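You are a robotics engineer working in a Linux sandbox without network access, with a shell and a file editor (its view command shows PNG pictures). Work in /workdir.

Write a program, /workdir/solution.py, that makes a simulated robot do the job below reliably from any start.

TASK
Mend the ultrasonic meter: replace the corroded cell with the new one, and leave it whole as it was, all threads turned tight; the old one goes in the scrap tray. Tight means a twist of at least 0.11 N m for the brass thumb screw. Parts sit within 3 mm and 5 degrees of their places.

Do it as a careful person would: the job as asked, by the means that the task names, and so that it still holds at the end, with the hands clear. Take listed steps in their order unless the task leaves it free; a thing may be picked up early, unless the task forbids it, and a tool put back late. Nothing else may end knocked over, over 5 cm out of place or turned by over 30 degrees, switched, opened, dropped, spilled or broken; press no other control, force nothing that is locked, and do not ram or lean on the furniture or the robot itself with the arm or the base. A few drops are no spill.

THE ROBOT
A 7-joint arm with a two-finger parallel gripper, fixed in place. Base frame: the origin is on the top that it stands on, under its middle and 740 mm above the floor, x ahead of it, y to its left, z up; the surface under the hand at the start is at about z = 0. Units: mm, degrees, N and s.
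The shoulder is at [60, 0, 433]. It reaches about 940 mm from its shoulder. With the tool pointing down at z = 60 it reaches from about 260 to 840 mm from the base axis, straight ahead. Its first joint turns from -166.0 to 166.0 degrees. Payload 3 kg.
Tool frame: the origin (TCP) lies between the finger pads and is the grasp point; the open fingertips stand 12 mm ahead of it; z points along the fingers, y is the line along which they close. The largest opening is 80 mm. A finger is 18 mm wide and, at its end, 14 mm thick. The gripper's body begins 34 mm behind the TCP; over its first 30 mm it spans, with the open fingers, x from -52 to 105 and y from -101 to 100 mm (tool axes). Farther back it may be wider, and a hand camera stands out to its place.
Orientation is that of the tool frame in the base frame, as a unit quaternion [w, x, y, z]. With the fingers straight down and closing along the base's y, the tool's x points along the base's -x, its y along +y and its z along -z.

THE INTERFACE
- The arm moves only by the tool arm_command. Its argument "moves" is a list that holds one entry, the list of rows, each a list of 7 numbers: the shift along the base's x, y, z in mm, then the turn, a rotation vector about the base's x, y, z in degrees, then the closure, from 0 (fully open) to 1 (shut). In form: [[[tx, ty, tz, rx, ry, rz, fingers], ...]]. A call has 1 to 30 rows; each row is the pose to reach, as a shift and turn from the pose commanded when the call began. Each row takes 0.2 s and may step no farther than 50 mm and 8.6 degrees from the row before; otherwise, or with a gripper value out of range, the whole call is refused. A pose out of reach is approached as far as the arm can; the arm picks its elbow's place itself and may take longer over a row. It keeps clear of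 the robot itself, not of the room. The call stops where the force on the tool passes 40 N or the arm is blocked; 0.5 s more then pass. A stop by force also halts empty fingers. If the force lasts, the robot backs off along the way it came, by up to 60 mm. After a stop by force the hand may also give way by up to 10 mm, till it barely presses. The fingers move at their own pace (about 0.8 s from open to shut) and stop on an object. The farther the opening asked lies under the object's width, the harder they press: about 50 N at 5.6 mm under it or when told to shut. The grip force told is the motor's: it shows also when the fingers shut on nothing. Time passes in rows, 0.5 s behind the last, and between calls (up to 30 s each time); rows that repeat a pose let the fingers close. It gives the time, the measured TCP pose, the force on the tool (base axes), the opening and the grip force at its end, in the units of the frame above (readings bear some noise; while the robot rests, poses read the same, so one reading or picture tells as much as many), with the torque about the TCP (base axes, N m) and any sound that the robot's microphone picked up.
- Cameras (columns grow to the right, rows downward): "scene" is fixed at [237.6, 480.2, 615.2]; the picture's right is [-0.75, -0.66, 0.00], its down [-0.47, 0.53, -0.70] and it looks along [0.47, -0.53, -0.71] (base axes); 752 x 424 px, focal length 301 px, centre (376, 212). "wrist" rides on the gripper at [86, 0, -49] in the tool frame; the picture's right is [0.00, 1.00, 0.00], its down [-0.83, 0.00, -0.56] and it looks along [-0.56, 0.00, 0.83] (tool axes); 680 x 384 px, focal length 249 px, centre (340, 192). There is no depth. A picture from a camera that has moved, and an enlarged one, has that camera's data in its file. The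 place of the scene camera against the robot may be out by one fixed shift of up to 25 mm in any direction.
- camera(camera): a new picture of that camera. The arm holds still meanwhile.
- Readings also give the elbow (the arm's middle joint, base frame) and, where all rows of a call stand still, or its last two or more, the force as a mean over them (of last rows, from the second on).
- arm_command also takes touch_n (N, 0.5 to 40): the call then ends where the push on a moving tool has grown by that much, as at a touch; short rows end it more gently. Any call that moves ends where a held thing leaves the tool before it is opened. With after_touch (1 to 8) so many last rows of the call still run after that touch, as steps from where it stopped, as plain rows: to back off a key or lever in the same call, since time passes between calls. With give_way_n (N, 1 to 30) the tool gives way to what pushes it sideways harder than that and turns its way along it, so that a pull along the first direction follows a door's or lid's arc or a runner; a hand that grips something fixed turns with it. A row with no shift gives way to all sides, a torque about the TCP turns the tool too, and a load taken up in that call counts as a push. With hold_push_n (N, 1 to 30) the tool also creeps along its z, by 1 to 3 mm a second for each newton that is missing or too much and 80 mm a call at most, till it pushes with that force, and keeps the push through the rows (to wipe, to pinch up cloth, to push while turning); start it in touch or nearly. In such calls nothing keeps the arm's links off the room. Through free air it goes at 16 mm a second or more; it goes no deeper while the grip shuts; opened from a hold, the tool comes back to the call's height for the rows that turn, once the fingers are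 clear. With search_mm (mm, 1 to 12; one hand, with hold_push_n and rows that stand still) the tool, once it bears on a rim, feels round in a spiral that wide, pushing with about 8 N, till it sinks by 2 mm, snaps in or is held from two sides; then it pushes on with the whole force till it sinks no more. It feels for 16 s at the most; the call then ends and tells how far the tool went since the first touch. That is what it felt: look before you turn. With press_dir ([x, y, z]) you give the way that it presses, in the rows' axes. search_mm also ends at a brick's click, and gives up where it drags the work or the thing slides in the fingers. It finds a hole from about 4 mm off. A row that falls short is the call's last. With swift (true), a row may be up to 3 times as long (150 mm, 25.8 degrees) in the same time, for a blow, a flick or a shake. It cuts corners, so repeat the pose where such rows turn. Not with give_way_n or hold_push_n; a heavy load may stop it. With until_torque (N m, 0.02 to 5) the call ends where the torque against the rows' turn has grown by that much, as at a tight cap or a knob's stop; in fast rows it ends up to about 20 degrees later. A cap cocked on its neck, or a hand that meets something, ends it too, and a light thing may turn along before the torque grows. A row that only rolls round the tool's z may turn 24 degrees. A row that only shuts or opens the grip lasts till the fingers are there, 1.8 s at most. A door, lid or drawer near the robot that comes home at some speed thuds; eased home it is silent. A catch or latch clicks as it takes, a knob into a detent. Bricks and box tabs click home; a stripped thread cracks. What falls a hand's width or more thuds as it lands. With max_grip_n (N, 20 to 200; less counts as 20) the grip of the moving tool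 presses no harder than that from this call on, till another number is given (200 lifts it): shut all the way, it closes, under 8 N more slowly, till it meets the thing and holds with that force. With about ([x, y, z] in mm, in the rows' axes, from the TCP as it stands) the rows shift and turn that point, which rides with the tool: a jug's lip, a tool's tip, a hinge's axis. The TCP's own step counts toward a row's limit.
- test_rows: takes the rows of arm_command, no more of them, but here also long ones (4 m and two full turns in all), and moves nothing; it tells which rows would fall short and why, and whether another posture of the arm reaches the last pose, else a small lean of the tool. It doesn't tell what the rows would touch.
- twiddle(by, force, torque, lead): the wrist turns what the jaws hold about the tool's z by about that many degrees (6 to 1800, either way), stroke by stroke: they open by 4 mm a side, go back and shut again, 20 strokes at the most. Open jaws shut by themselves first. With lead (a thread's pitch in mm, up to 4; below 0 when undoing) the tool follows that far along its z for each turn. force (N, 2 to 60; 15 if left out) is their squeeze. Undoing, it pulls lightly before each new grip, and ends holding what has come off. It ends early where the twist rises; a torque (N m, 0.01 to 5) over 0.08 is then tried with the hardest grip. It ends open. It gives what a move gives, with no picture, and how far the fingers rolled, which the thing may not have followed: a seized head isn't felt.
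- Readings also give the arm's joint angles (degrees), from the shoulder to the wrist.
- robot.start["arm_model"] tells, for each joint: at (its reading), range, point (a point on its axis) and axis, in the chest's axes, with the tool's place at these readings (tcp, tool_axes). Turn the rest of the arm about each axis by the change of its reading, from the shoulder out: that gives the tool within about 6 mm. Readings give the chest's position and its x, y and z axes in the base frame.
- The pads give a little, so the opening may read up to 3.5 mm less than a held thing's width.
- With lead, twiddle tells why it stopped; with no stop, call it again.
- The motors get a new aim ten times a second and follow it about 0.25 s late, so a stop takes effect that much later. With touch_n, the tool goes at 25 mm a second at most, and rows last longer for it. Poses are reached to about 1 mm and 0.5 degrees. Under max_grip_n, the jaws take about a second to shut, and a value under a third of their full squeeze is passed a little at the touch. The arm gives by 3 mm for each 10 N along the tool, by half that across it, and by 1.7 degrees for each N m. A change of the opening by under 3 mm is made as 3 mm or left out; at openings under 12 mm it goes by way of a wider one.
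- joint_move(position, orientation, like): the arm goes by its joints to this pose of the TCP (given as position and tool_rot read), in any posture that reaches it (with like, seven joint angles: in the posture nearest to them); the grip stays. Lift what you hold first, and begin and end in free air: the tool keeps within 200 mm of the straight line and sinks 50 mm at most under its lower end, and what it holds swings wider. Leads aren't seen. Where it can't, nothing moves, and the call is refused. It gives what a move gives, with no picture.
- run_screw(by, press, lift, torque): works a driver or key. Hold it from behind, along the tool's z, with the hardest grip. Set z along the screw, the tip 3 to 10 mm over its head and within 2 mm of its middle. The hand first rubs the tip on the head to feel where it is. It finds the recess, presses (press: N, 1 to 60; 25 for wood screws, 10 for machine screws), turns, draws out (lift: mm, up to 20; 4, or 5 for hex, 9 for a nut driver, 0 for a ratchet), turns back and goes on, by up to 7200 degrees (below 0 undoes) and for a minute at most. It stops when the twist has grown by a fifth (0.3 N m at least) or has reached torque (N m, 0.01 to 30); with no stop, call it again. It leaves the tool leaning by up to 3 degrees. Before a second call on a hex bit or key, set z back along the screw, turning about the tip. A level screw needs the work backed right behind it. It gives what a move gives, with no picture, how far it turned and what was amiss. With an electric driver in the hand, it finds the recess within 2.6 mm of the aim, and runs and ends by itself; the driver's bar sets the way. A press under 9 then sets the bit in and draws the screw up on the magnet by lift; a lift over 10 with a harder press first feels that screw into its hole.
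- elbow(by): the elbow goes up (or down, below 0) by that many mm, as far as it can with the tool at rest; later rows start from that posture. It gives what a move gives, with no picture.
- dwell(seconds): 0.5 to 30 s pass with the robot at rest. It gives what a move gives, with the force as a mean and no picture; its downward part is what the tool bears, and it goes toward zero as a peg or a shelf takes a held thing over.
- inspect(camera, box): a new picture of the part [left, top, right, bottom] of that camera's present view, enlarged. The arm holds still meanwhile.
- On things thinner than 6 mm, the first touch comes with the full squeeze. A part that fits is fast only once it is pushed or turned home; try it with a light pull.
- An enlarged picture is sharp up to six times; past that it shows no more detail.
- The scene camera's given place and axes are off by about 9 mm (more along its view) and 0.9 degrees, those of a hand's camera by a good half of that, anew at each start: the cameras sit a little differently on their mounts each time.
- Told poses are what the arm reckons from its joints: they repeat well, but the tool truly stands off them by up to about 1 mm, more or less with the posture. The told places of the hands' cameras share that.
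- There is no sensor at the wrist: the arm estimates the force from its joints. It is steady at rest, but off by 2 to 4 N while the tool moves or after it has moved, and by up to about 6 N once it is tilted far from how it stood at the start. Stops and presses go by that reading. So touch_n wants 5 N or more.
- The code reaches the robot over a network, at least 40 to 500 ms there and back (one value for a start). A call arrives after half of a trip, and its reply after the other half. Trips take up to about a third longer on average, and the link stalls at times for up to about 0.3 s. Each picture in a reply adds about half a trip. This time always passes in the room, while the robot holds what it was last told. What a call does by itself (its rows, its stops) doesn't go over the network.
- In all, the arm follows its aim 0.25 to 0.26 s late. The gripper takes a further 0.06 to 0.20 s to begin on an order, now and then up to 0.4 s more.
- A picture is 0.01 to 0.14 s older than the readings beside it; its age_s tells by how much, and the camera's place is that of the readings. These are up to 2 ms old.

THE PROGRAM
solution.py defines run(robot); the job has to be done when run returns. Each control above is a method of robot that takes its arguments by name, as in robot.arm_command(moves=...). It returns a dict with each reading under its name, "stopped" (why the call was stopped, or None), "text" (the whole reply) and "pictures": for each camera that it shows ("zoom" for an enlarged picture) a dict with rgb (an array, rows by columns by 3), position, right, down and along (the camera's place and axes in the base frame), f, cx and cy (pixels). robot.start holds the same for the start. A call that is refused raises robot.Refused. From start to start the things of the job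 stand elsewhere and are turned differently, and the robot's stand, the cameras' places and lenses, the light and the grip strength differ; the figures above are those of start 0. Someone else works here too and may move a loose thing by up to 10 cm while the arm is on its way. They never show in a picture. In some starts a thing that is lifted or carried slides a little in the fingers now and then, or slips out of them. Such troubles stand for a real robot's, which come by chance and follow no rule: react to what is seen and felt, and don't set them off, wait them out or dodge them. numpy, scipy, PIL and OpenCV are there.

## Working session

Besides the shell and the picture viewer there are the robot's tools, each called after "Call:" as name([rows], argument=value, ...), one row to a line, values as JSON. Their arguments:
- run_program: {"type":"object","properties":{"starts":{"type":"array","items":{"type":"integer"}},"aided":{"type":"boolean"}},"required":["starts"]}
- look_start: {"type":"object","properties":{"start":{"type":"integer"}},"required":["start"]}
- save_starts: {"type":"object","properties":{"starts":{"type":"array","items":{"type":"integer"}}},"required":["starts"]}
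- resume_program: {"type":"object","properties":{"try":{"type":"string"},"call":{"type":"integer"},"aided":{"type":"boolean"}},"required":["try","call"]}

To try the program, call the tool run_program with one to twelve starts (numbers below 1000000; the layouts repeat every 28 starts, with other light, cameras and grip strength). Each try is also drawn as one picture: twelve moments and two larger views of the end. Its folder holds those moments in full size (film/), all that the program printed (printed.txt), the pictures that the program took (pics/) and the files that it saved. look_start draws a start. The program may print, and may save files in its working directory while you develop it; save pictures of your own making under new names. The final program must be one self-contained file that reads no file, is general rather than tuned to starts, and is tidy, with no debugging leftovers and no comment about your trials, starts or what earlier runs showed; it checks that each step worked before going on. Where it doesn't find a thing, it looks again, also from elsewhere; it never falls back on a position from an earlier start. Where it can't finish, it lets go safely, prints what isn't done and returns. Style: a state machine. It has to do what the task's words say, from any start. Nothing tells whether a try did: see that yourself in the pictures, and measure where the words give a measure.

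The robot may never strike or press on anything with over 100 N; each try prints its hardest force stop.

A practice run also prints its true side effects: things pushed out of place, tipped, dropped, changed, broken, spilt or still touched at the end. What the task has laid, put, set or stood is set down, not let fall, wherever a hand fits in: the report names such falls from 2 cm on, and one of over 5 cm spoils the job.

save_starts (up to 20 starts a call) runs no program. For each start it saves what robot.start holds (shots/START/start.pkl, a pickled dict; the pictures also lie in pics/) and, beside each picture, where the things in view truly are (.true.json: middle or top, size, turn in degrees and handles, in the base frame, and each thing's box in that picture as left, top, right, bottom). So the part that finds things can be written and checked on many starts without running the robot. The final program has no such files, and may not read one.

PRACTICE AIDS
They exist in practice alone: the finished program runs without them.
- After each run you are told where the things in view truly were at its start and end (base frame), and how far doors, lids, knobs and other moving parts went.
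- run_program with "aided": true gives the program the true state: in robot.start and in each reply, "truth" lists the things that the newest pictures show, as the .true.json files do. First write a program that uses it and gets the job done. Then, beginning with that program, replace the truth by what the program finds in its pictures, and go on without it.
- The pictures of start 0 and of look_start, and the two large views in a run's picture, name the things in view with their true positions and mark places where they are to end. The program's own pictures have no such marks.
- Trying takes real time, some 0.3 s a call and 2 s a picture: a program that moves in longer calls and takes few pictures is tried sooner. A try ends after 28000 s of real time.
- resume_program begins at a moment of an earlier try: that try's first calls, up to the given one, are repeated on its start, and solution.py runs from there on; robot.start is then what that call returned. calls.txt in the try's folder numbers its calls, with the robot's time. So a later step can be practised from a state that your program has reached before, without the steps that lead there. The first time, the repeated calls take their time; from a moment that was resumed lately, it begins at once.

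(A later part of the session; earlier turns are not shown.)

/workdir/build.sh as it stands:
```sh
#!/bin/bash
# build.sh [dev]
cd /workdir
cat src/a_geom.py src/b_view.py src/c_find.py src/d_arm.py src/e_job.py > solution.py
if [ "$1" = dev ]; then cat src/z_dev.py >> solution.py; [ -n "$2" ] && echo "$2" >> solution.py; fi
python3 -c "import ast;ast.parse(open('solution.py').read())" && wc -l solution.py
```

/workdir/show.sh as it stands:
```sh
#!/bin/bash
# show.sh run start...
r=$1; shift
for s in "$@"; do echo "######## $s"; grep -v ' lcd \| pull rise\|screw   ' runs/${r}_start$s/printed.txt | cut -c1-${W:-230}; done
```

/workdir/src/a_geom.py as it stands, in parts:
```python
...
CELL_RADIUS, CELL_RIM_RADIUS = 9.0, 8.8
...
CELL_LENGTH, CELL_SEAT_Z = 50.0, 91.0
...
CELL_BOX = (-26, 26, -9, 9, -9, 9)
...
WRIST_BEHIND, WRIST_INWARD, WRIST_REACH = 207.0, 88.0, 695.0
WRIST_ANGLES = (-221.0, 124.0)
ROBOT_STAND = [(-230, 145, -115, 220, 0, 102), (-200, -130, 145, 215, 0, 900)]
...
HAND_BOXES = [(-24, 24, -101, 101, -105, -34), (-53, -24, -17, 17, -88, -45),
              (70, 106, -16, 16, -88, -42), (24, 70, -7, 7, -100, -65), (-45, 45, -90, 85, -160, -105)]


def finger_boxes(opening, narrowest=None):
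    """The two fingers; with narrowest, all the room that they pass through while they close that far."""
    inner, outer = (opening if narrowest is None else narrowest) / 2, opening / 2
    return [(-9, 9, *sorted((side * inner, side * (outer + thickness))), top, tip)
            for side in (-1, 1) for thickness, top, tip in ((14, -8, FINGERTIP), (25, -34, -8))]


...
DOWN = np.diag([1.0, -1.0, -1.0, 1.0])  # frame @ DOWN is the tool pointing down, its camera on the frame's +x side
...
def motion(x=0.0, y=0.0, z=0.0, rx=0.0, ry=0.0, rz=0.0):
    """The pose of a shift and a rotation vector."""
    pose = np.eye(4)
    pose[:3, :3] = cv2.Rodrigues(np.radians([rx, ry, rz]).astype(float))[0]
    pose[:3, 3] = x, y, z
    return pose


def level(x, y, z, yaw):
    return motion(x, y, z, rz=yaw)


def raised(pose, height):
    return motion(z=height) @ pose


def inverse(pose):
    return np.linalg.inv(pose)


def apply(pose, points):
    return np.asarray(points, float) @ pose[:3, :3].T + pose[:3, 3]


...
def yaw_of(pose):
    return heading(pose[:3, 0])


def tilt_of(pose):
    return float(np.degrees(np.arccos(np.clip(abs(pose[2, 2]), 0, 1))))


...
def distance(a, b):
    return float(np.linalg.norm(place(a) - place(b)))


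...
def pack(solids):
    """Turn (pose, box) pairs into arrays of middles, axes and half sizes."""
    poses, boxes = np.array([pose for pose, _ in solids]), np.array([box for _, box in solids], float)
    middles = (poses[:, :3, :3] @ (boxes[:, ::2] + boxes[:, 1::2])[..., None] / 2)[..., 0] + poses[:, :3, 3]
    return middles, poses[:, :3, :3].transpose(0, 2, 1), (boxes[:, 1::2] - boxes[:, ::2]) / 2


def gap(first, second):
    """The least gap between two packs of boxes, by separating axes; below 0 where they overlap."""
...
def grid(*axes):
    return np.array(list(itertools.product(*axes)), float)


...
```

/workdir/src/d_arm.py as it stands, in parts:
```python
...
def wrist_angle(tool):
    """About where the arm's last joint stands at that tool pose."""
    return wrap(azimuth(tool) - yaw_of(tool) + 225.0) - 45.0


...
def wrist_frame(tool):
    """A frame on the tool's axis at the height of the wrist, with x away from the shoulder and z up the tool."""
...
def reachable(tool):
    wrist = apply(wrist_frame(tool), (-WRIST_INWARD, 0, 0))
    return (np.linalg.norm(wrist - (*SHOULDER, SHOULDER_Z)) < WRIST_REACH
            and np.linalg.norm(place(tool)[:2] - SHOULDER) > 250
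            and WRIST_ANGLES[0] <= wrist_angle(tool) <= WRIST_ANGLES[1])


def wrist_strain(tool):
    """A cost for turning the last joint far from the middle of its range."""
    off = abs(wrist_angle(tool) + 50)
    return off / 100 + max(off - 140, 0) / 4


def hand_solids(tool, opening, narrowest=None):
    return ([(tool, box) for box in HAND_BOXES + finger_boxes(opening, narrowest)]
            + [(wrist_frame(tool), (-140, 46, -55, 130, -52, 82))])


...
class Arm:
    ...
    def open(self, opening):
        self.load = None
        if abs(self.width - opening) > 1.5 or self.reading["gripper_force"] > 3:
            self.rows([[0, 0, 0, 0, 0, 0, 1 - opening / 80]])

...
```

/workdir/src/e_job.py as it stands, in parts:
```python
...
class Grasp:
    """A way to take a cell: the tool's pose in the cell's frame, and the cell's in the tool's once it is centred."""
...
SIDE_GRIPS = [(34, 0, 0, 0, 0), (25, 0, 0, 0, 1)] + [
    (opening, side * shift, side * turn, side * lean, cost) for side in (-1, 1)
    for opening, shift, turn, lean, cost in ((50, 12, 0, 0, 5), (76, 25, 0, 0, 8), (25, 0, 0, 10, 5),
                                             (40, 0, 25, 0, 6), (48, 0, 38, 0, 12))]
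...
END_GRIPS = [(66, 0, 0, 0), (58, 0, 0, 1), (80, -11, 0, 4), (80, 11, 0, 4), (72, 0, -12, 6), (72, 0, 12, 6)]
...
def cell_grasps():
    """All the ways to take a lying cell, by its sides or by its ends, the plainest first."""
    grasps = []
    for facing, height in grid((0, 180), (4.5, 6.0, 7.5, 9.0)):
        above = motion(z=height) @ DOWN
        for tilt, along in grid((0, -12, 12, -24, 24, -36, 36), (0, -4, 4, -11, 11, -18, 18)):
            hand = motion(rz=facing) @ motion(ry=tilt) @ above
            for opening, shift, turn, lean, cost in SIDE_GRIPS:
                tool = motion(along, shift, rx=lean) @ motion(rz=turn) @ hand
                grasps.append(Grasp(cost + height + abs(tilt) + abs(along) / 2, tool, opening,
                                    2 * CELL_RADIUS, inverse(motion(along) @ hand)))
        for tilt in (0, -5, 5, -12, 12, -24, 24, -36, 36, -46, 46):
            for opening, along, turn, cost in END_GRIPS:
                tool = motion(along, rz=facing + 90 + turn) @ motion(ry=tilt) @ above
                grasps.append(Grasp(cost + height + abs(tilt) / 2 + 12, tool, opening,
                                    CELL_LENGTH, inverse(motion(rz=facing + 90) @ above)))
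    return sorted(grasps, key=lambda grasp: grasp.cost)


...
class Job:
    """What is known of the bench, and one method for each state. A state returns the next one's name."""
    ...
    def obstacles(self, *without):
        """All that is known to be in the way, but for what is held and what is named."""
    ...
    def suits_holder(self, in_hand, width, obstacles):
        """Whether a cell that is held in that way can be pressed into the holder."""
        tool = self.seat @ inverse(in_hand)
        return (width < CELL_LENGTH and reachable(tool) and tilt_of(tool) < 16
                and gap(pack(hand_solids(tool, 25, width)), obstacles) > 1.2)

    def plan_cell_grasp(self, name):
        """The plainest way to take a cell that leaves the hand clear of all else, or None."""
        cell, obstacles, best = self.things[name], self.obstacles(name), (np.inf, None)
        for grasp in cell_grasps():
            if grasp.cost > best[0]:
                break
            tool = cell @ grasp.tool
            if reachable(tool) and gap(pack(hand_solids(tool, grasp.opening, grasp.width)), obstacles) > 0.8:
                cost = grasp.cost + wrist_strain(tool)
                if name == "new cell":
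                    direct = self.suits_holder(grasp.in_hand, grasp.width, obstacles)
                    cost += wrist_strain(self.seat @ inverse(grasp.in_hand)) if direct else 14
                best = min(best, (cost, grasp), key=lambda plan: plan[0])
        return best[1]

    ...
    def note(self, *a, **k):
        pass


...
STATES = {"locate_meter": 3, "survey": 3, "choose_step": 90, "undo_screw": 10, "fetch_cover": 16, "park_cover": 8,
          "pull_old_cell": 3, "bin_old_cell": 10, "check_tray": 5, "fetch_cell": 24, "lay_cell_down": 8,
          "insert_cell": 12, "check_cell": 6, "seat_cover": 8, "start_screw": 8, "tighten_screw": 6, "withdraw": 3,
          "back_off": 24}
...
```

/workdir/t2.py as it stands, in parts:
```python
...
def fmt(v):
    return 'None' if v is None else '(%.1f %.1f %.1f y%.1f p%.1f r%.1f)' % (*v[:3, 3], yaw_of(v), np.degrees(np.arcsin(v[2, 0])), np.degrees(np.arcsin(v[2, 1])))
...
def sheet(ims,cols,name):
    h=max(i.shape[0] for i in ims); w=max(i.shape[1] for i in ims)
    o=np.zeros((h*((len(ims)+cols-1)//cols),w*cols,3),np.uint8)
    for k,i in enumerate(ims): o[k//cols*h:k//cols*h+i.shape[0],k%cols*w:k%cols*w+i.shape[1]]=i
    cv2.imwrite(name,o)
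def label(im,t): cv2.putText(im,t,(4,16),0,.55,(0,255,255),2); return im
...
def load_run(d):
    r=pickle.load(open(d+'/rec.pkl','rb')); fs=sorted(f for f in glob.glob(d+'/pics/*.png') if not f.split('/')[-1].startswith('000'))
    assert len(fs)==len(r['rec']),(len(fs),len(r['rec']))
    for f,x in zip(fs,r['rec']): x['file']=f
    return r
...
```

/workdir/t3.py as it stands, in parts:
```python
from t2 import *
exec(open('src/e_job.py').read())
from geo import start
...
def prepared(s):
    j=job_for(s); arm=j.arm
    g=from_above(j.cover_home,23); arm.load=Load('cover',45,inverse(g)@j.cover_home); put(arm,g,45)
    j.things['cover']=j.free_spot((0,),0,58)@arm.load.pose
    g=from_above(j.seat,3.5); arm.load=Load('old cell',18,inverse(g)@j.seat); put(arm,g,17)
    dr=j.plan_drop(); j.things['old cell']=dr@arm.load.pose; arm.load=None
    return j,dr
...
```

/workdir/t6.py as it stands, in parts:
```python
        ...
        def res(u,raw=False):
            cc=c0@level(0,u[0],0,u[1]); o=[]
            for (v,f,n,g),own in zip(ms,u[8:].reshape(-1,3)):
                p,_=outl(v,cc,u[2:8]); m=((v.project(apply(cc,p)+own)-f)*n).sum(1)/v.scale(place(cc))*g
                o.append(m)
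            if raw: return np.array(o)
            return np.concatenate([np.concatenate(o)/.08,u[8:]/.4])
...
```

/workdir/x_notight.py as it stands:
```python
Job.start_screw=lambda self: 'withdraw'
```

```bash
cd /workdir; cat > t4.py <<'E'
from t3 import *
s=int(sys.argv[1]); j,_=prepared(s); c=j.things['new cell']; M=inverse(j.meter)
print('cell',fmt(M@c),'leaflet',fmt(M@j.leaflet),'meter',fmt(j.meter),'shoulder',apply(M,(60,0,0)))
ob=j.obstacles('new cell'); res=[]
for g in cell_grasps():
    tool=c@g.tool
    if reachable(tool): res.append((gap(pack(hand_solids(tool,g.opening,g.width)),ob),g))
res.sort(key=lambda r:-r[0])
for gp,g in res[:10]:
    tool=c@g.tool; hs=hand_solids(tool,g.opening,g.width)
    worst=sorted((round(gap(pack([h]),tuple(p[k:k+1] for p in ob)),1),i,k) for i,h in enumerate(hs) for k in range(len(ob[0])))[:4]
    print(round(gp,1),g.cost,g.opening,g.width,fmt(g.tool@DOWN),round(wrist_angle(tool)),worst)
print([ (k,np.round(apply(M,m)).tolist()) for k,m in enumerate(ob[0])])
E
python3 t4.py 7; ls runs/018_start7/pics | head -20
```

```text
cell (88.4 96.9 9.0 y-11.0 p0.0 r0.0) leaflet (65.4 142.0 0.0 y4.0 p0.0 r0.0) meter (105.0 588.0 0.0 y-135.0 p-0.0 r0.0) shoulder [447.59859249 383.95898218   0.        ]
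-0.7 25.0 80 50.0 (11.0 0.0 9.0 y-90.0 p0.0 r0.0) -219 [(-0.7, 9, 23), (2.0, 2, 6), (4.8, 5, 13), (6.0, 5, 2)]
-0.7 27.5 80 50.0 (11.0 -0.8 9.0 y-90.0 p-5.0 r0.0) -219 [(-0.7, 2, 6), (0.4, 2, 7), (3.6, 0, 4), (4.2, 0, 3)]
-1.1 26.0 80 50.0 (11.0 -0.7 7.5 y-90.0 p-5.0 r0.0) -219 [(-1.1, 2, 7), (-0.7, 2, 6), (3.6, 0, 4), (3.7, 5, 2)]
-1.3 23.5 80 50.0 (11.0 0.0 7.5 y-90.0 p0.0 r0.0) -219 [(-1.3, 9, 23), (0.5, 2, 6), (4.5, 5, 2), (4.5, 7, 2)]
-2.0 22.0 80 50.0 (11.0 0.0 6.0 y-90.0 p0.0 r0.0) -219 [(-2.0, 9, 23), (-0.7, 2, 6), (3.0, 5, 2), (3.0, 7, 2)]
-2.6 20.5 80 50.0 (11.0 0.0 4.5 y-90.0 p0.0 r0.0) -219 [(-2.6, 9, 23), (-0.7, 2, 6), (1.5, 5, 2), (1.5, 7, 2)]
-2.6 24.5 80 50.0 (11.0 -0.5 6.0 y-90.0 p-5.0 r0.0) -219 [(-2.6, 2, 7), (-0.7, 2, 6), (2.2, 5, 2), (2.2, 7, 2)]
-4.1 23.0 80 50.0 (11.0 -0.4 4.5 y-90.0 p-5.0 r0.0) -219 [(-4.1, 2, 7), (-0.7, 2, 6), (0.7, 5, 2), (0.7, 7, 2)]
-4.5 16.5 66 50.0 (0.0 0.0 4.5 y-90.0 p0.0 r0.0) -220 [(-4.5, 2, 3), (-3.8, 9, 23), (-2.5, 2, 6), (1.5, 5, 2)]
-4.5 17.5 58 50.0 (0.0 0.0 4.5 y-90.0 p0.0 r0.0) -220 [(-4.5, 2, 3), (-3.8, 9, 23), (-2.5, 2, 6), (1.5, 5, 2)]
[(0, [483.0, 274.0, 51.0]), (1, [479.0, 98.0, 450.0]), (2, [490.0, 342.0, -50.0]), (3, [0.0, 22.0, 39.0]), (4, [0.0, 48.0, 81.0]), (5, [0.0, 24.0, 6.0]), (6, [0.0, 25.0, 29.0]), (7, [0.0, 25.0, 36.0]), (8, [-28.0, -0.0, 89.0]), (9, [28.0, -0.0, 89.0]), (10, [-20.0, 0.0, 87.0]), (11, [20.0, 0.0, 87.0]), (12, [209.0, 112.0, 22.0]), (13, [210.0, 112.0, 4.0]), (14, [246.0, 1.0, 2.0]), (15, [180.0, -10.0, 6.0]), (16, [180.0, 12.0, 6.0]), (17, [220.0, -10.0, 6.0]), (18, [220.0, 12.0, 6.0]), (19, [270.0, -10.0, 6.0]), (20, [270.0, 12.0, 6.0]), (21, [310.0, -10.0, 6.0]), (22, [310.0, 12.0, 6.0]), (23, [60.0, 213.0, 133.0]), (24, [55.0, 288.0, 93.0]), (25, [0.0, -140.0, 14.0]), (26, [-44.0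, -140.0, 38.0]), (27, [44.0, -140.0, 38.0]), (28, [-230.0, 122.0, 21.0]), (29, [-296.0, 122.0, 16.0]), (30, [-163.0, 122.0, 16.0]), (31, [-230.0, 76.0, 16.0]), (32, [-230.0, 169.0, 16.0]), (33, [-230.0, 122.0, 2.0])]
000_scene.json
000_scene.png
000_wrist.json
000_wrist.png
004_wrist.json
004_wrist.png
006_wrist.json
006_wrist.png
009_wrist.json
009_wrist.png
011_wrist.json
011_wrist.png
014_wrist.json
014_wrist.png
016_zoom.json
016_zoom.png
019_zoom.json
019_zoom.png
021_zoom.json
021_zoom.png
```

```bash
cd /workdir && python3 - <<'E'
def sub(p,a,b,n=1):
    s=open(p).read(); assert s.count(a)>=1,(p,a); open(p,'w').write(s.replace(a,b) if n==0 else s.replace(a,b,n))
sub('src/a_geom.py',"WRIST_ANGLES = (-221.0, 124.0)","WRIST_ANGLES = (-223.0, 130.0)")
sub('src/a_geom.py',"""(-45, 45, -90, 85, -160, -105)]
""","""(-45, 45, -90, 85, -160, -105)]
WRIST_BOXES = [(-120, 46, -48, 56, -52, 82), (-136, -40, -48, 130, -36, 82)]
""")
sub('src/d_arm.py','''    return ([(tool, box) for box in HAND_BOXES + finger_boxes(opening, narrowest)]
            + [(wrist_frame(tool), (-140, 46, -55, 130, -52, 82))])''','''    return [(tool, box) for box in HAND_BOXES + finger_boxes(opening, narrowest)] + wrist_solids(tool)''')
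sub('src/d_arm.py','def hand_solids(','''def wrist_solids(tool):
    frame = wrist_frame(tool)
    return [(frame, box) for box in WRIST_BOXES]


def hand_solids(''')
sub('src/e_job.py',"cost = grasp.cost + wrist_strain(tool)\n","cost = grasp.cost + wrist_strain(tool) + max(40 - gap(pack(wrist_solids(tool)), obstacles), 0) / 2\n")
sub('src/e_job.py',"reachable(tool) and tilt_of(tool) < 16","reachable(tool) and wrist_strain(tool) < 6 and tilt_of(tool) < 16")
E
cat > t7.py <<'E'
from t3 import *
rng=np.random.default_rng(int(sys.argv[2])); mode=sys.argv[1]; n=bad=0; t0=time.time(); out=[]
for s in range(28):
    j,_=prepared(s); c0=j.things['new cell']; M=inverse(j.meter); ob=j.obstacles('new cell','table'); k=0
    while k<int(sys.argv[3]):
        if mode=='moved':
            r=100*np.sqrt(rng.random()); a=rng.random()*2*np.pi; c=level(c0[0,3]+r*np.cos(a),c0[1,3]+r*np.sin(a),9,rng.random()*360)
        else: c=j.meter@level(rng.uniform(-200,200),rng.uniform(-110,130),9,rng.random()*360)
        if gap(pack([(c,CELL_BOX)]),ob)<0:
            if mode=='moved': continue
            c=raised(c,11.2)
            if gap(pack([(c,CELL_BOX)]),ob)<0 or gap(pack([(raised(c,-1),(-3,3,-3,3,-9,9))]),ob)>0: continue
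        k+=1; j.things['new cell']=c; g=j.plan_cell_grasp('new cell'); n+=1
        if g is None: bad+=1; print(s,fmt(M@c),'leaflet y',None if j.leaflet is None else round(-(inverse(j.leaflet)@c)[1,3]),flush=True)
        out.append(g.cost if g else 99)
print(mode,n,bad,np.percentile(out,[50,75,90]),time.time()-t0)
E
python3 t3.py | awk '$1==7||$1==20||$1==27||$1==11||$1==18'; (OMP_NUM_THREADS=1 python3 t7.py moved 0 8 > /tmp/a.txt & OMP_NUM_THREADS=1 python3 t7.py drop 0 6 > /tmp/b.txt; wait); cat /tmp/a.txt /tmp/b.txt
```

```text
 7 park [   0. -140.] drop (0.0 -0.0 20.5 y-90.0 p-10. w-69 cost 25.0 op 80 w50.0 False (11.0 0.0 9.0 y-90.0 p0.0 r0.0) wrist -219/131 4.9s
11 park [   0. -140.] drop (-22.0 0.0 16.0 y180.0 p0. w-17 cost 14.0 op 40 w18.0 True (-4.0 0.0 6.0 y-25.0 p0.0 r0.0) wrist -58/-11 0.4s
18 park [   0. -140.] drop (0.0 0.0 16.0 y120.0 p0. w38 cost 4.5 op 34 w18.0 True (0.0 0.0 4.5 y0.0 p0.0 r0.0) wrist 35/-19 0.2s
20 park [   0. -140.] drop (0.0 0.0 16.0 y180.0 p0. w10 cost 16.5 op 66 w50.0 False (0.0 0.0 4.5 y90.0 p0.0 r0.0) wrist 101/-63 1.6s
27 park [   0. -140.] drop (0.0 0.0 16.0 y-45.0 p0. w55 cost 11.0 op 25 w18.0 True (0.0 1.0 5.9 y180.0 p-0.0 r10.0) wrist -61/-153 0.2s
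7 (122.7 130.7 9.0 y6.7 p0.0 r0.0) leaflet y 15
moved 224 1 [ 4.5 10.5 16.5] 67.9168906211853
3 (-37.4 108.4 9.0 y15.5 p0.0 r0.0) leaflet y 95
9 (32.0 -64.1 9.0 y-8.8 p0.0 r0.0) leaflet y 305
11 (-41.3 -61.5 9.0 y-22.4 p0.0 r0.0) leaflet y 262
12 (12.5 91.9 9.0 y175.1 p0.0 r0.0) leaflet y 114
14 (-57.6 -56.5 9.0 y101.5 p0.0 r0.0) leaflet y None
18 (-28.5 90.9 9.0 y5.2 p0.0 r0.0) leaflet y 100
18 (-13.3 89.2 9.0 y-171.4 p0.0 r0.0) leaflet y 101
20 (36.9 -60.3 9.0 y-140.4 p0.0 r0.0) leaflet y 321
21 (-51.1 -59.3 9.0 y147.3 p0.0 r0.0) leaflet y 274
drop 168 9 [10.5  20.5  33.25] 132.34594655036926
```

```bash
cd /workdir && python3 - <<'E'
p='src/e_job.py'; s=open(p).read()
i=s.index("    grasps = []\n    for facing, height"); j=s.index("    return sorted(grasps")
s=s[:i]+'''    grasps = []
    for facing, height, tilt, along in grid((0, 180), (4.5, 6, 7.5, 9), (0, -12, 12, -24, 24, -36, 36),
                                            (0, -4, 4, -11, 11, -18, 18)):
        hand = motion(rz=facing) @ motion(ry=tilt) @ motion(z=height) @ DOWN
        for opening, shift, turn, lean, cost in SIDE_GRIPS:
            grasps.append(Grasp(cost + height + abs(tilt) + abs(along) / 2,
                                motion(along, shift, rx=lean) @ motion(rz=turn) @ hand,
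                                opening, 2 * CELL_RADIUS, inverse(motion(along) @ hand)))
    for facing, height, tilt in grid((90, 270), (4.5, 7, 10, 13, 16), range(-48, 49, 6)):
        above = motion(z=height) @ DOWN
        for opening, along, turn, cost in END_GRIPS:
            grasps.append(Grasp(cost + height + abs(tilt) / 2 + 12,
                                motion(along, rz=facing + turn) @ motion(ry=tilt) @ above,
                                opening, CELL_LENGTH, inverse(motion(rz=facing) @ above)))
'''+s[j:]
open(p,'w').write(s)
E
python3 t3.py | awk '$1==7||$1==20||$1==27||$1==11||$1==18'; sed -i 's/j,_=prepared(s); c0/j,_=prepared(s); j.things["cover"]=j.things["cover"] if mode=="moved" else None; c0/; s/rng.uniform(-200,200),rng.uniform(-110,130)/rng.uniform(-130,130),rng.uniform(-80,120)/' t7.py; (OMP_NUM_THREADS=1 python3 t7.py moved 0 8 > /tmp/a.txt & OMP_NUM_THREADS=1 python3 t7.py drop 0 6 > /tmp/b.txt; wait); cat /tmp/a.txt /tmp/b.txt
```

```text
 7 park [   0. -140.] drop (0.0 -0.0 20.5 y-90.0 p-10. w-69 cost 26.0 op 80 w50.0 False (11.0 0.0 10.0 y-90.0 p0.0 r0.0) wrist -219/131 4.1s
11 park [   0. -140.] drop (-22.0 0.0 16.0 y180.0 p0. w-17 cost 14.0 op 40 w18.0 True (-4.0 0.0 6.0 y-25.0 p0.0 r0.0) wrist -58/-11 0.3s
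18 park [   0. -140.] drop (0.0 0.0 16.0 y120.0 p0. w38 cost 4.5 op 34 w18.0 True (0.0 0.0 4.5 y0.0 p0.0 r0.0) wrist 35/-19 0.2s
20 park [   0. -140.] drop (0.0 0.0 16.0 y180.0 p0. w10 cost 16.5 op 66 w50.0 False (0.0 0.0 4.5 y90.0 p0.0 r0.0) wrist 101/-63 2.3s
27 park [   0. -140.] drop (0.0 0.0 16.0 y-45.0 p0. w55 cost 11.0 op 25 w18.0 True (0.0 1.0 5.9 y180.0 p-0.0 r10.0) wrist -61/-153 0.2s
7 (122.7 130.7 9.0 y6.7 p0.0 r0.0) leaflet y 15
moved 224 1 [ 4.5 10.5 16.5] 65.93356084823608
7 (-69.6 69.8 20.2 y-128.3 p0.0 r0.0) leaflet y 63
drop 168 1 [18.5 28.  34.3] 210.87260794639587
```

```bash
cd /workdir && cat > src/z_dev.py <<'E'


# ================================================================ DEV ONLY
import pickle as _pk, time as _time, traceback as _tb
_REC, _LOG, _EVENTS = [], [], []
_TRUTH = {}
def _log(*a): _LOG.append(' '.join(str(x) for x in a))
def _fmt(v):
    if isinstance(v, np.ndarray) and v.shape == (4, 4):
        return '(%.1f %.1f %.1f y%.1f p%.1f r%.1f)' % (*v[:3, 3], yaw_of(v), np.degrees(np.arcsin(np.clip(v[2, 0], -1, 1))), np.degrees(np.arcsin(np.clip(v[2, 1], -1, 1))))
    if isinstance(v, np.ndarray): return str(np.round(v, 2).tolist())
    if isinstance(v, float): return '%.2f' % v
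    return str(v)
def _truth(names):
    return ' | '.join('%s %s y%s t%s' % (t['name'][-9:], t.get('centre', t.get('top')), t['yaw'], t.get('tilt')) for t in _TRUTH.values() if any(n in t['name'] for n in names))
def _note(self, tag, **k):
    names = [n for key in list(k) + [tag] for n in {'meter': ['cover'], 'cover': ['cover'], 'cell': ['new cell' if self.old_binned else 'corroded'], 'new': ['new cell'], 'old': ['corroded'], 'tray': ['tray'], 'leaflet': ['leaf'], 'screw': ['screw']}.get(key, [])]
    _log('%6.1f %s' % (self.arm.reading['time'], tag), ' '.join('%s=%s' % (a, _fmt(b)) for a, b in k.items()), ('  TRUE ' + _truth(names)) if _TRUTH and names else '')
    if tag == 'held' and k.get('guess') is not None:
        m = k.get('cell', k.get('cover'))
        if m is None: _EVENTS.append('held-unseen')
        elif distance(m, k['guess']) > 3: _EVENTS.append('slid%.0f' % distance(m, k['guess']))
Job.note = _note
class _Spy:
    def __init__(s, r): s.r = r; s.start = r.start; s.Refused = r.Refused; s.n = 0; s.last = r.start; s.state = ''
    def __getattr__(s, name):
        f = getattr(s.r, name)
        def call(**k):
            d = f(**k); s.n += 1
            ts = d.get('truth') or []
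            if any('screw' in t['name'] for t in ts):
                for key in [key for key in _TRUTH if 'screw' in key]: del _TRUTH[key]
            for i, t in enumerate(ts): _TRUTH[t['name'] + (str(i) if 'screw' in t['name'] else '')] = t
            if 'position' in d: s.last = d
            if name in ('camera', 'inspect'):
                p = list(d['pictures'].values())[0]
                _REC.append(dict(n=s.n, state=s.state, kind=name, cam=k['camera'], pic={a: b for a, b in p.items() if a != 'rgb'}, truth=d.get('truth'),
                                 reading={a: b for a, b in s.last.items() if a not in ('pictures', 'truth', 'text', 'arm_model')}))
            elif 'position' in d:
                if d.get('stopped') or d.get('sound') or _VERBOSE:
                    _log('     #%d %s t%.1f p%s F%s w%s g%s J7 %.0f %s %s' % (s.n, name, d['time'], d['position'], d['wrist_force'], d['grip_width'], d['gripper_force'], d['joint angles'][6], (d['stopped'] or '')[:70], d.get('sound') or ''))
            return d
        return call
_VERBOSE = False
_SHORT = {'locate_meter': 'L', 'survey': 'S', 'undo_screw': 'u', 'fetch_cover': 'fC', 'park_cover': 'pC', 'pull_old_cell': 'pull', 'bin_old_cell': 'bin', 'check_tray': 'ct',
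          'fetch_cell': 'fc', 'insert_cell': 'ins', 'check_cell': 'cc', 'seat_cover': 'sC', 'start_screw': 's', 'tighten_screw': 't', 'withdraw': 'W', 'back_off': 'BACK'}
_run = run
def run(robot):
    spy = _Spy(robot)
    jobs = []
    for name, f in list(vars(Job).items()):
        if callable(f) and f.__code__.co_argcount == 1 and not name.startswith('_') and name in _STATES:
            def wrap_(f, name):
                def g(self):
                    if not jobs: jobs.append(self)
                    spy.state = name; _EVENTS.append(_SHORT.get(name, name))
                    _log('%6.1f == %s (call %d)' % (self.arm.reading['time'], name, spy.n))
                    try: return f(self)
                    except Exception as e:
                        _EVENTS.append('!%s(%s)' % (type(e).__name__, str(e.args[0] if e.args else '')[:60]))
                        _log('       !! %s %s at %s' % (type(e).__name__, e.args[:1], [x.name + ':' + str(x.lineno) for x in _tb.extract_tb(e.__traceback__)][1:])); raise
                return g
            setattr(Job, name, wrap_(f, name))
    try: _run(spy)
    finally:
        j = jobs[0]
        j.note('end', meter=j.meter)
        open('log.txt', 'w').write('\n'.join(_LOG) + '\n'); print(' '.join(_EVENTS))
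        _pk.dump(dict(rec=_REC, mount=j.arm.mount_error, cast=j.arm.cast, meter=j.meter, leaflet=j.leaflet, things=j.things, truth=_TRUTH), open('rec.pkl', 'wb'))
_STATES = [s for s in STATES if s != "choose_step"]
E
sed -i 's/printed.txt/log.txt/' show.sh; ./build.sh dev "$(cat x_notight.py)"
```

```text
1585 solution.py
```

Call:
run_program(starts=[7,20,27,17,23,18], aided=true)

```text
start 7: the program ran to its end; ended at 389 s after 176 calls; force stops 0; side effects: none; picture: runs/023_start7/film.png
truly, at the start (base frame, mm): white battery cover middle [105.0, 588.0, 92.0], turned -135.0 degrees; new cell middle [111.0, 457.0, 9.0], turned -146.0 degrees; brass thumb screw middle [137.0, 619.0, 97.0], turned -135.0 degrees; brass thumb screw middle [74.0, 557.0, 97.0], turned -135.0 degrees; scrap tray top [354.0, 664.0, 4.0], turned 45.0 degrees; leaflet middle [232.0, 378.0, 133.0], turned -131.0 degrees; scrap tray middle [354.0, 664.0, 15.0], turned -135.0 degrees
truly, at the end (base frame, mm): white battery cover middle [106.0, 588.0, 92.0], turned -135.0 degrees; brass thumb screw middle [137.0, 619.0, 101.0], turned 65.0 degrees; brass thumb screw middle [74.0, 557.0, 101.0], turned 61.0 degrees; corroded cell middle [354.0, 661.0, 13.0], turned 134.0 degrees; scrap tray top [354.0, 664.0, 4.0], turned 45.0 degrees; leaflet middle [232.0, 378.0, 133.0], turned -131.0 degrees; scrap tray middle [354.0, 664.0, 15.0], turned -135.0 degrees
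L S u u fC !Dropped(cover) BACK fC pC pull bin ct fc ins lay_cell_down !Dropped(new cell) BACK fc ins cc fC sC s W

start 20: the program ran to its end; ended at 322 s after 165 calls; force stops 0; side effects: none; picture: runs/023_start20/film.png
truly, at the start (base frame, mm): white battery cover middle [540.0, 242.0, 92.0], turned 180.0 degrees; new cell middle [408.0, 41.0, 9.0], turned -4.0 degrees; brass thumb screw middle [584.0, 242.0, 97.0], turned -180.0 degrees; brass thumb screw middle [496.0, 242.0, 97.0], turned -180.0 degrees; scrap tray top [770.0, 120.0, 4.0], turned 0.0 degrees; leaflet middle [514.0, -116.0, 133.0], turned 177.0 degrees
truly, at the end (base frame, mm): white battery cover middle [540.0, 242.0, 92.0], turned 180.0 degrees; brass thumb screw middle [584.0, 242.0, 101.0], turned 13.0 degrees; brass thumb screw middle [496.0, 242.0, 101.0], turned 13.0 degrees; corroded cell middle [769.0, 121.0, 13.0], turned -180.0 degrees; scrap tray top [770.0, 120.0, 4.0], turned 0.0 degrees; scrap tray middle [770.0, 120.0, 15.0], turned 180.0 degrees; leaflet middle [514.0, -116.0, 133.0], turned 177.0 degrees
L S u u fC pC pull bin ct fc ins lay_cell_down fc ins cc fC sC s W

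start 27: the program ran to its end; ended at 302 s after 152 calls; force stops 0; side effects: none; picture: runs/023_start27/film.png
truly, at the start (base frame, mm): white battery cover middle [540.0, 242.0, 92.0], turned 180.0 degrees; new cell middle [386.0, 216.0, 12.0], turned 95.0 degrees; brass thumb screw middle [584.0, 242.0, 97.0], turned -180.0 degrees; brass thumb screw middle [496.0, 242.0, 97.0], turned -180.0 degrees; scrap tray top [770.0, 120.0, 4.0], turned 0.0 degrees; leaflet middle [590.0, -79.0, 133.0], turned -174.0 degrees; scrap tray middle [770.0, 120.0, 15.0], turned 180.0 degrees
truly, at the end (base frame, mm): white battery cover middle [540.0, 242.0, 92.0], turned -180.0 degrees; brass thumb screw middle [584.0, 242.0, 101.0], turned 12.0 degrees; brass thumb screw middle [496.0, 242.0, 101.0], turned 13.0 degrees; corroded cell middle [769.0, 120.0, 13.0], turned 151.0 degrees; scrap tray top [770.0, 120.0, 4.0], turned 0.0 degrees; leaflet middle [590.0, -79.0, 133.0], turned -174.0 degrees; scrap tray middle [770.0, 120.0, 15.0], turned 180.0 degrees
L S u u fC pC pull bin ct fc ins cc fC sC s W

start 17: the program ran to its end; ended at 289 s after 151 calls; force stops 0; side effects: none; picture: runs/023_start17/film.png
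truly, at the start (base frame, mm): white battery cover middle [320.0, 402.0, 92.0], turned 45.0 degrees; new cell middle [386.0, 543.0, 9.0], turned 104.0 degrees; brass thumb screw middle [288.0, 371.0, 97.0], turned 45.0 degrees; brass thumb screw middle [351.0, 433.0, 97.0], turned 45.0 degrees; scrap tray top [371.0, 316.0, 4.0], turned 54.0 degrees; leaflet middle [121.0, 619.0, 133.0], turned 42.0 degrees; scrap tray middle [371.0, 316.0, 15.0], turned -126.0 degrees
truly, at the end (base frame, mm): white battery cover middle [320.0, 402.0, 92.0], turned 45.0 degrees; brass thumb screw middle [288.0, 371.0, 101.0], turned -117.0 degrees; brass thumb screw middle [351.0, 433.0, 101.0], turned -121.0 degrees; corroded cell middle [371.0, 318.0, 13.0], turned 144.0 degrees; scrap tray top [371.0, 316.0, 4.0], turned 54.0 degrees; scrap tray middle [371.0, 316.0, 15.0], turned -126.0 degrees; leaflet middle [121.0, 619.0, 133.0], turned 42.0 degrees
L S u u fC pC pull bin ct fc ins cc fC sC s W

start 23: the program ran to its end; ended at 417 s after 240 calls; force stops 0; side effects: sv cell is still touched; picture: runs/023_start23/film.png
truly, at the start (base frame, mm): white battery cover middle [490.0, 342.0, 92.0], turned 180.0 degrees; new cell middle [290.0, 459.0, 9.0], turned -85.0 degrees; brass thumb screw middle [534.0, 342.0, 97.0], turned -180.0 degrees; brass thumb screw middle [446.0, 342.0, 97.0], turned -180.0 degrees; scrap tray top [556.0, 439.0, 4.0], turned -10.0 degrees
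truly, at the end (base frame, mm): white battery cover middle [691.0, 343.0, 14.0], turned -180.0 degrees; new cell middle [490.0, 388.0, 125.0], turned -180.0 degrees; brass thumb screw middle [735.0, 343.0, 24.0], turned 15.0 degrees; brass thumb screw middle [646.0, 343.0, 24.0], turned 11.0 degrees; corroded cell middle [555.0, 440.0, 13.0], turned -69.0 degrees; scrap tray top [556.0, 439.0, 4.0], turned -10.0 degrees; scrap tray middle [556.0, 439.0, 15.0], turned 170.0 degrees; leaflet middle [393.0, 101.0, 133.0], turned -169.0 degrees
Stopped: the step lay_cell_down failed again and again. Not done: the new cell is not in the meter; the cover is not on the meter; the thumb screws are not tight.
L S u u fC pC pull bin ct fc ins lay_cell_down fc ins lay_cell_down fc ins lay_cell_down fc fc ins lay_cell_down fc ins lay_cell_down fc ins lay_cell_down fc ins lay_cell_down fc ins lay_cell_down fc ins

start 18: the program ran to its end; ended at 341 s after 170 calls; force stops 0; side effects: none; picture: runs/023_start18/film.png
truly, at the start (base frame, mm): white battery cover middle [208.0, 440.0, 92.0], turned -90.0 degrees; new cell middle [340.0, 328.0, 9.0], turned -165.0 degrees; brass thumb screw middle [208.0, 484.0, 97.0], turned -90.0 degrees; brass thumb screw middle [208.0, 396.0, 97.0], turned -90.0 degrees; scrap tray top [330.0, 670.0, 4.0], turned 90.0 degrees; leaflet middle [495.0, 499.0, 133.0], turned -90.0 degrees
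truly, at the end (base frame, mm): white battery cover middle [209.0, 440.0, 92.0], turned -90.0 degrees; brass thumb screw middle [208.0, 484.0, 101.0], turned 101.0 degrees; brass thumb screw middle [208.0, 396.0, 101.0], turned 99.0 degrees; corroded cell middle [331.0, 669.0, 13.0], turned -150.0 degrees; scrap tray top [330.0, 670.0, 4.0], turned 90.0 degrees; leaflet middle [495.0, 499.0, 133.0], turned -90.0 degrees; scrap tray middle [330.0, 670.0, 15.0], turned -90.0 degrees
L S u u fC pC pull bin ct fc fc ins lay_cell_down fc ins cc fC sC s W
```

```bash
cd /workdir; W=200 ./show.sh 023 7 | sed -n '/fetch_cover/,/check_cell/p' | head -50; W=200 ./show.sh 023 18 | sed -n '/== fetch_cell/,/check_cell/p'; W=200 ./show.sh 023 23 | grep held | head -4
cat > t8.py <<'E'
from t2 import *
# t8.py run start states... : contact sheet of the pictures of those states
r=load_run('runs/%s_start%s'%(sys.argv[1],sys.argv[2])); ims=[]
for x in r['rec']:
    if x['state'] in sys.argv[4:]: ims.append(label(cv2.imread(x['file']),x['state']+' '+x['file'].split('/')[-1]))
a,b=map(int,sys.argv[3].split(':')); sheet([cv2.resize(i,None,fx=.75,fy=.75,interpolation=cv2.INTER_AREA) for i in ims[a:b]],3,'pics/t.png'); print(len(ims))
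E
python3 t8.py 023 23 0:6 check_tray insert_cell bin_old_cell
```

```text
 206.3 == fetch_cover (call 77)
 215.3 seen cover=(104.8 587.6 77.6 y-135.0 p0.0 r0.1) share=0.99   TRUE ery cover [105.0, 588.0, 92.0] y-135.0 t0
     #86 arm_command t224.2 p[105.3, 587.2, 130.8] F[2.1, -0.9, -0.3] w22.0 g0.0 J7 -125 stopped in row 4: the held thing left the tool; the commanded pose is  
       !! Dropped ('cover',) at ['fetch_cover:1275', 'move:853', 'follow:845', 'rows:835']
 224.2 == back_off (call 86)
 227.4 == fetch_cover (call 88)
 233.1 seen cover=(105.6 587.8 77.6 y-135.5 p0.1 r0.1) share=0.99   TRUE ery cover [106.0, 588.0, 92.0] y-136.0 t0
 242.1 == park_cover (call 98)
 246.0 held cover=(6.2 686.7 21.8 y-134.7 p-0.6 r-0.2) guess=(6.3 686.9 22.1 y-134.9 p-0.1 r-0.2)   TRUE ery cover [7.0, 687.0, 36.0] y-135.0 t1
 252.3 parked cover=(6.0 686.9 -0.5 y-134.8 p0.1 r0.1)   TRUE ery cover [6.0, 688.0, 14.0] y-135.0 t0
 252.3 == pull_old_cell (call 104)
 262.3 == bin_old_cell (call 109)
 266.9 seen tray=(353.0 661.2 0.0 y44.2 p-0.0 r-0.0)   TRUE crap tray [354.0, 664.0, 15.0] y-135.0 t0
 279.3 == check_tray (call 115)
 280.7 binned old=(352.8 661.5 21.2 y134.0 p-9.8 r0.1)   TRUE oded cell [354.0, 661.0, 13.0] y134.0 t0
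 280.7 == fetch_cell (call 117)
 284.6 rough cell=(108.5 456.7 6.4 y-146.9 p-4.7 r0.0) cost=35.00   TRUE new cell [111.0, 457.0, 9.0] y-146.0 t0
 297.1 fine cell=(110.4 456.1 9.0 y-146.2 p0.3 r0.0) share=0.95 cost=26.00 tool=(101.3 450.0 19.1 y123.8 p-0.0 r-0.3) opening=80 width=50.00   TRUE new cell [111.0, 457.0, 9.0] y-146.0 t0
 309.5 == insert_cell (call 126)
 309.5 == lay_cell_down (call 126)
     #127 arm_command t312.8 p[-8.1, 417.2, 39.2] F[0.9, -1.4, -1.2] w32.2 g0.1 J7 -163 stopped in row 11: the held thing left the tool; the commanded pose is 
       !! Dropped ('new cell',) at ['lay_cell_down:1421', 'travel:1035', 'move:853', 'follow:845', 'rows:835']
 312.8 == back_off (call 127)
 316.0 == fetch_cell (call 129)
 318.3 rough cell=(-5.7 423.1 11.6 y-139.3 p-3.2 r0.1) cost=8.00   TRUE new cell [-5.0, 424.0, 9.0] y-138.0 t8
 322.5 fine cell=(-5.5 423.5 9.5 y-138.6 p-0.2 r0.0) share=0.87 cost=9.50 tool=(-8.5 420.9 17.0 y41.4 p0.2 r-0.0) opening=34 width=18.00   TRUE new cell [-5.0, 424.0, 9.0] y-138.0 t8
 330.1 == insert_cell (call 138)
 334.4 held cell=(73.1 619.3 123.0 y-135.5 p0.9 r-0.0) guess=(73.2 619.6 124.6 y-135.3 p0.1 r-0.0)   TRUE new cell [73.0, 620.0, 124.0] y-135.0 t7
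 336.7 held cell=(105.7 588.8 125.8 y-134.7 p-1.0 r0.2) guess=(105.3 587.7 124.9 y-134.8 p0.3 r0.2)   TRUE new cell [105.0, 588.0, 126.0] y-135.0 t7
 338.5 held cell=(105.3 587.1 111.4 y-135.2 p0.0 r-0.1) guess=(105.3 587.6 112.4 y-135.1 p-0.2 r-0.1)   TRUE new cell [105.0, 587.0, 111.0] y-135.0 t4
 343.5 pressed cell=(105.6 588.2 90.5 y-135.2 p-0.3 r-0.1) force=[1.5, -5.9, 11.1]   TRUE new cell [105.0, 588.0, 91.0] y-135.0 t4
 347.2 == check_cell (call 149)
 355.1 == fetch_cover (call 155)
 360.3 seen cover=(5.7 687.8 -0.6 y-134.7 p0.0 r0.0) share=1.00   TRUE ery cover [6.0, 688.0, 14.0] y-135.0 t0
 369.1 == seat_cover (call 164)
 372.9 held cover=(105.0 587.6 117.5 y-134.7 p0.1 r0.2) guess=(105.0 587.5 117.8 y-135.0 p-0.1 r0.0)   TRUE ery cover [106.0, 588.0, 132.0] y-135.0 t0
 375.1 held cover=(105.2 587.8 106.6 y-134.8 p0.0 r0.1) guess=(105.1 587.8 106.4 y-134.7 p-0.0 r0.2)   TRUE ery cover [106.0, 588.0, 121.0] y-135.0 t0
 377.7 held cover=(105.2 587.6 86.9 y-135.3 p0.1 r0.1) guess=(105.0 587.3 87.6 y-135.2 p0.1 r0.0)   TRUE ery cover [105.0, 588.0, 101.0] y-135.0 t0
 384.6 seen cover=(105.4 587.2 77.6 y-135.2 p0.0 r0.2) share=1.00   TRUE ery cover [106.0, 588.0, 92.0] y-135.0 t0
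 384.6 == start_screw (call 175)
 384.6 == withdraw (call 175)
 388.6 end meter=(105.2 587.5 -0.0 y-135.0 p-0.0 r0.0)   TRUE ery cover [106.0, 588.0, 92.0] y-135.0 t0
 237.6 == fetch_cell (call 104)
 240.6 rough cell=(340.1 327.6 12.6 y-163.2 p-0.4 r0.0) cost=4.50   TRUE new cell [340.0, 328.0, 9.0] y-165.0 t0
 243.9 == fetch_cell (call 109)
 245.7 rough cell=(343.4 422.1 6.5 y103.4 p-4.2 r-0.1) cost=37.00   TRUE new cell [341.0, 421.0, 9.0] y104.0 t52
 252.9 fine cell=(341.5 420.1 9.2 y103.3 p-1.3 r0.0) share=0.79 cost=34.00 tool=(345.4 421.2 21.6 y-167.1 p18.0 r-1.3) opening=66 width=50.00   TRUE new cell [341.0, 421.0, 9.0] y104.0 t52
 263.7 == insert_cell (call 118)
 263.7 == lay_cell_down (call 118)
 275.9 == fetch_cell (call 123)
 277.3 rough cell=(267.2 238.4 6.8 y-87.9 p-0.6 r-0.0) cost=8.50   TRUE new cell [269.0, 239.0, 9.0] y-89.0 t67
 281.9 fine cell=(269.0 239.2 9.0 y-89.1 p-0.1 r0.0) share=0.90 cost=14.00 tool=(267.4 239.2 17.9 y-89.1 p-0.1 r-10.0) opening=25 width=18.00   TRUE new cell [269.0, 239.0, 9.0] y-89.0 t67
 288.8 == insert_cell (call 132)
 293.1 held cell=(163.8 439.7 124.4 y-89.9 p-0.1 r-0.1) guess=(163.3 439.8 125.2 y-89.8 p0.1 r-0.1)   TRUE new cell [164.0, 440.0, 125.0] y-90.0 t78
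 295.0 held cell=(208.6 439.5 126.0 y-89.9 p0.1 r-0.0) guess=(208.9 439.9 125.2 y-89.9 p0.0 r-0.0)   TRUE new cell [208.0, 440.0, 126.0] y-90.0 t78
 296.5 held cell=(208.4 439.0 111.6 y-89.9 p0.1 r-0.1) guess=(208.5 438.7 112.3 y-89.9 p0.1 r-0.1)   TRUE new cell [208.0, 440.0, 112.0] y-90.0 t78
 300.8 pressed cell=(208.1 439.7 90.2 y-89.9 p-0.0 r-0.2) force=[-2.5, -4.4, 15.6]   TRUE new cell [208.0, 440.0, 91.0] y-90.0 t78
 304.5 == check_cell (call 143)
 198.8 held cover=(690.0 343.6 21.1 y-179.8 p0.2 r-0.4) guess=(689.9 342.9 22.3 y-179.8 p0.3 r-0.2)   TRUE ery cover [690.0, 343.0, 36.0] y-180.0 t0
 242.6 held cell=(489.1 388.2 124.3 y-179.5 p-0.8 r0.0) guess=(489.0 387.4 124.8 y-179.7 p-0.2 r0.0)   TRUE new cell [489.0, 387.0, 125.0] y-180.0 t1
 268.1 held cell=(489.4 388.3 125.6 y179.9 p-0.7 r0.0) guess=(489.5 387.7 125.0 y179.8 p-0.3 r-0.0)   TRUE new cell [489.0, 388.0, 126.0] y180.0 t1
 288.8 held cell=(490.5 388.0 124.8 y179.7 p-1.3 r-0.2) guess=(489.6 387.6 125.2 y179.7 p0.0 r-0.2)   TRUE new cell [490.0, 387.0, 125.0] y180.0 t2
11
```

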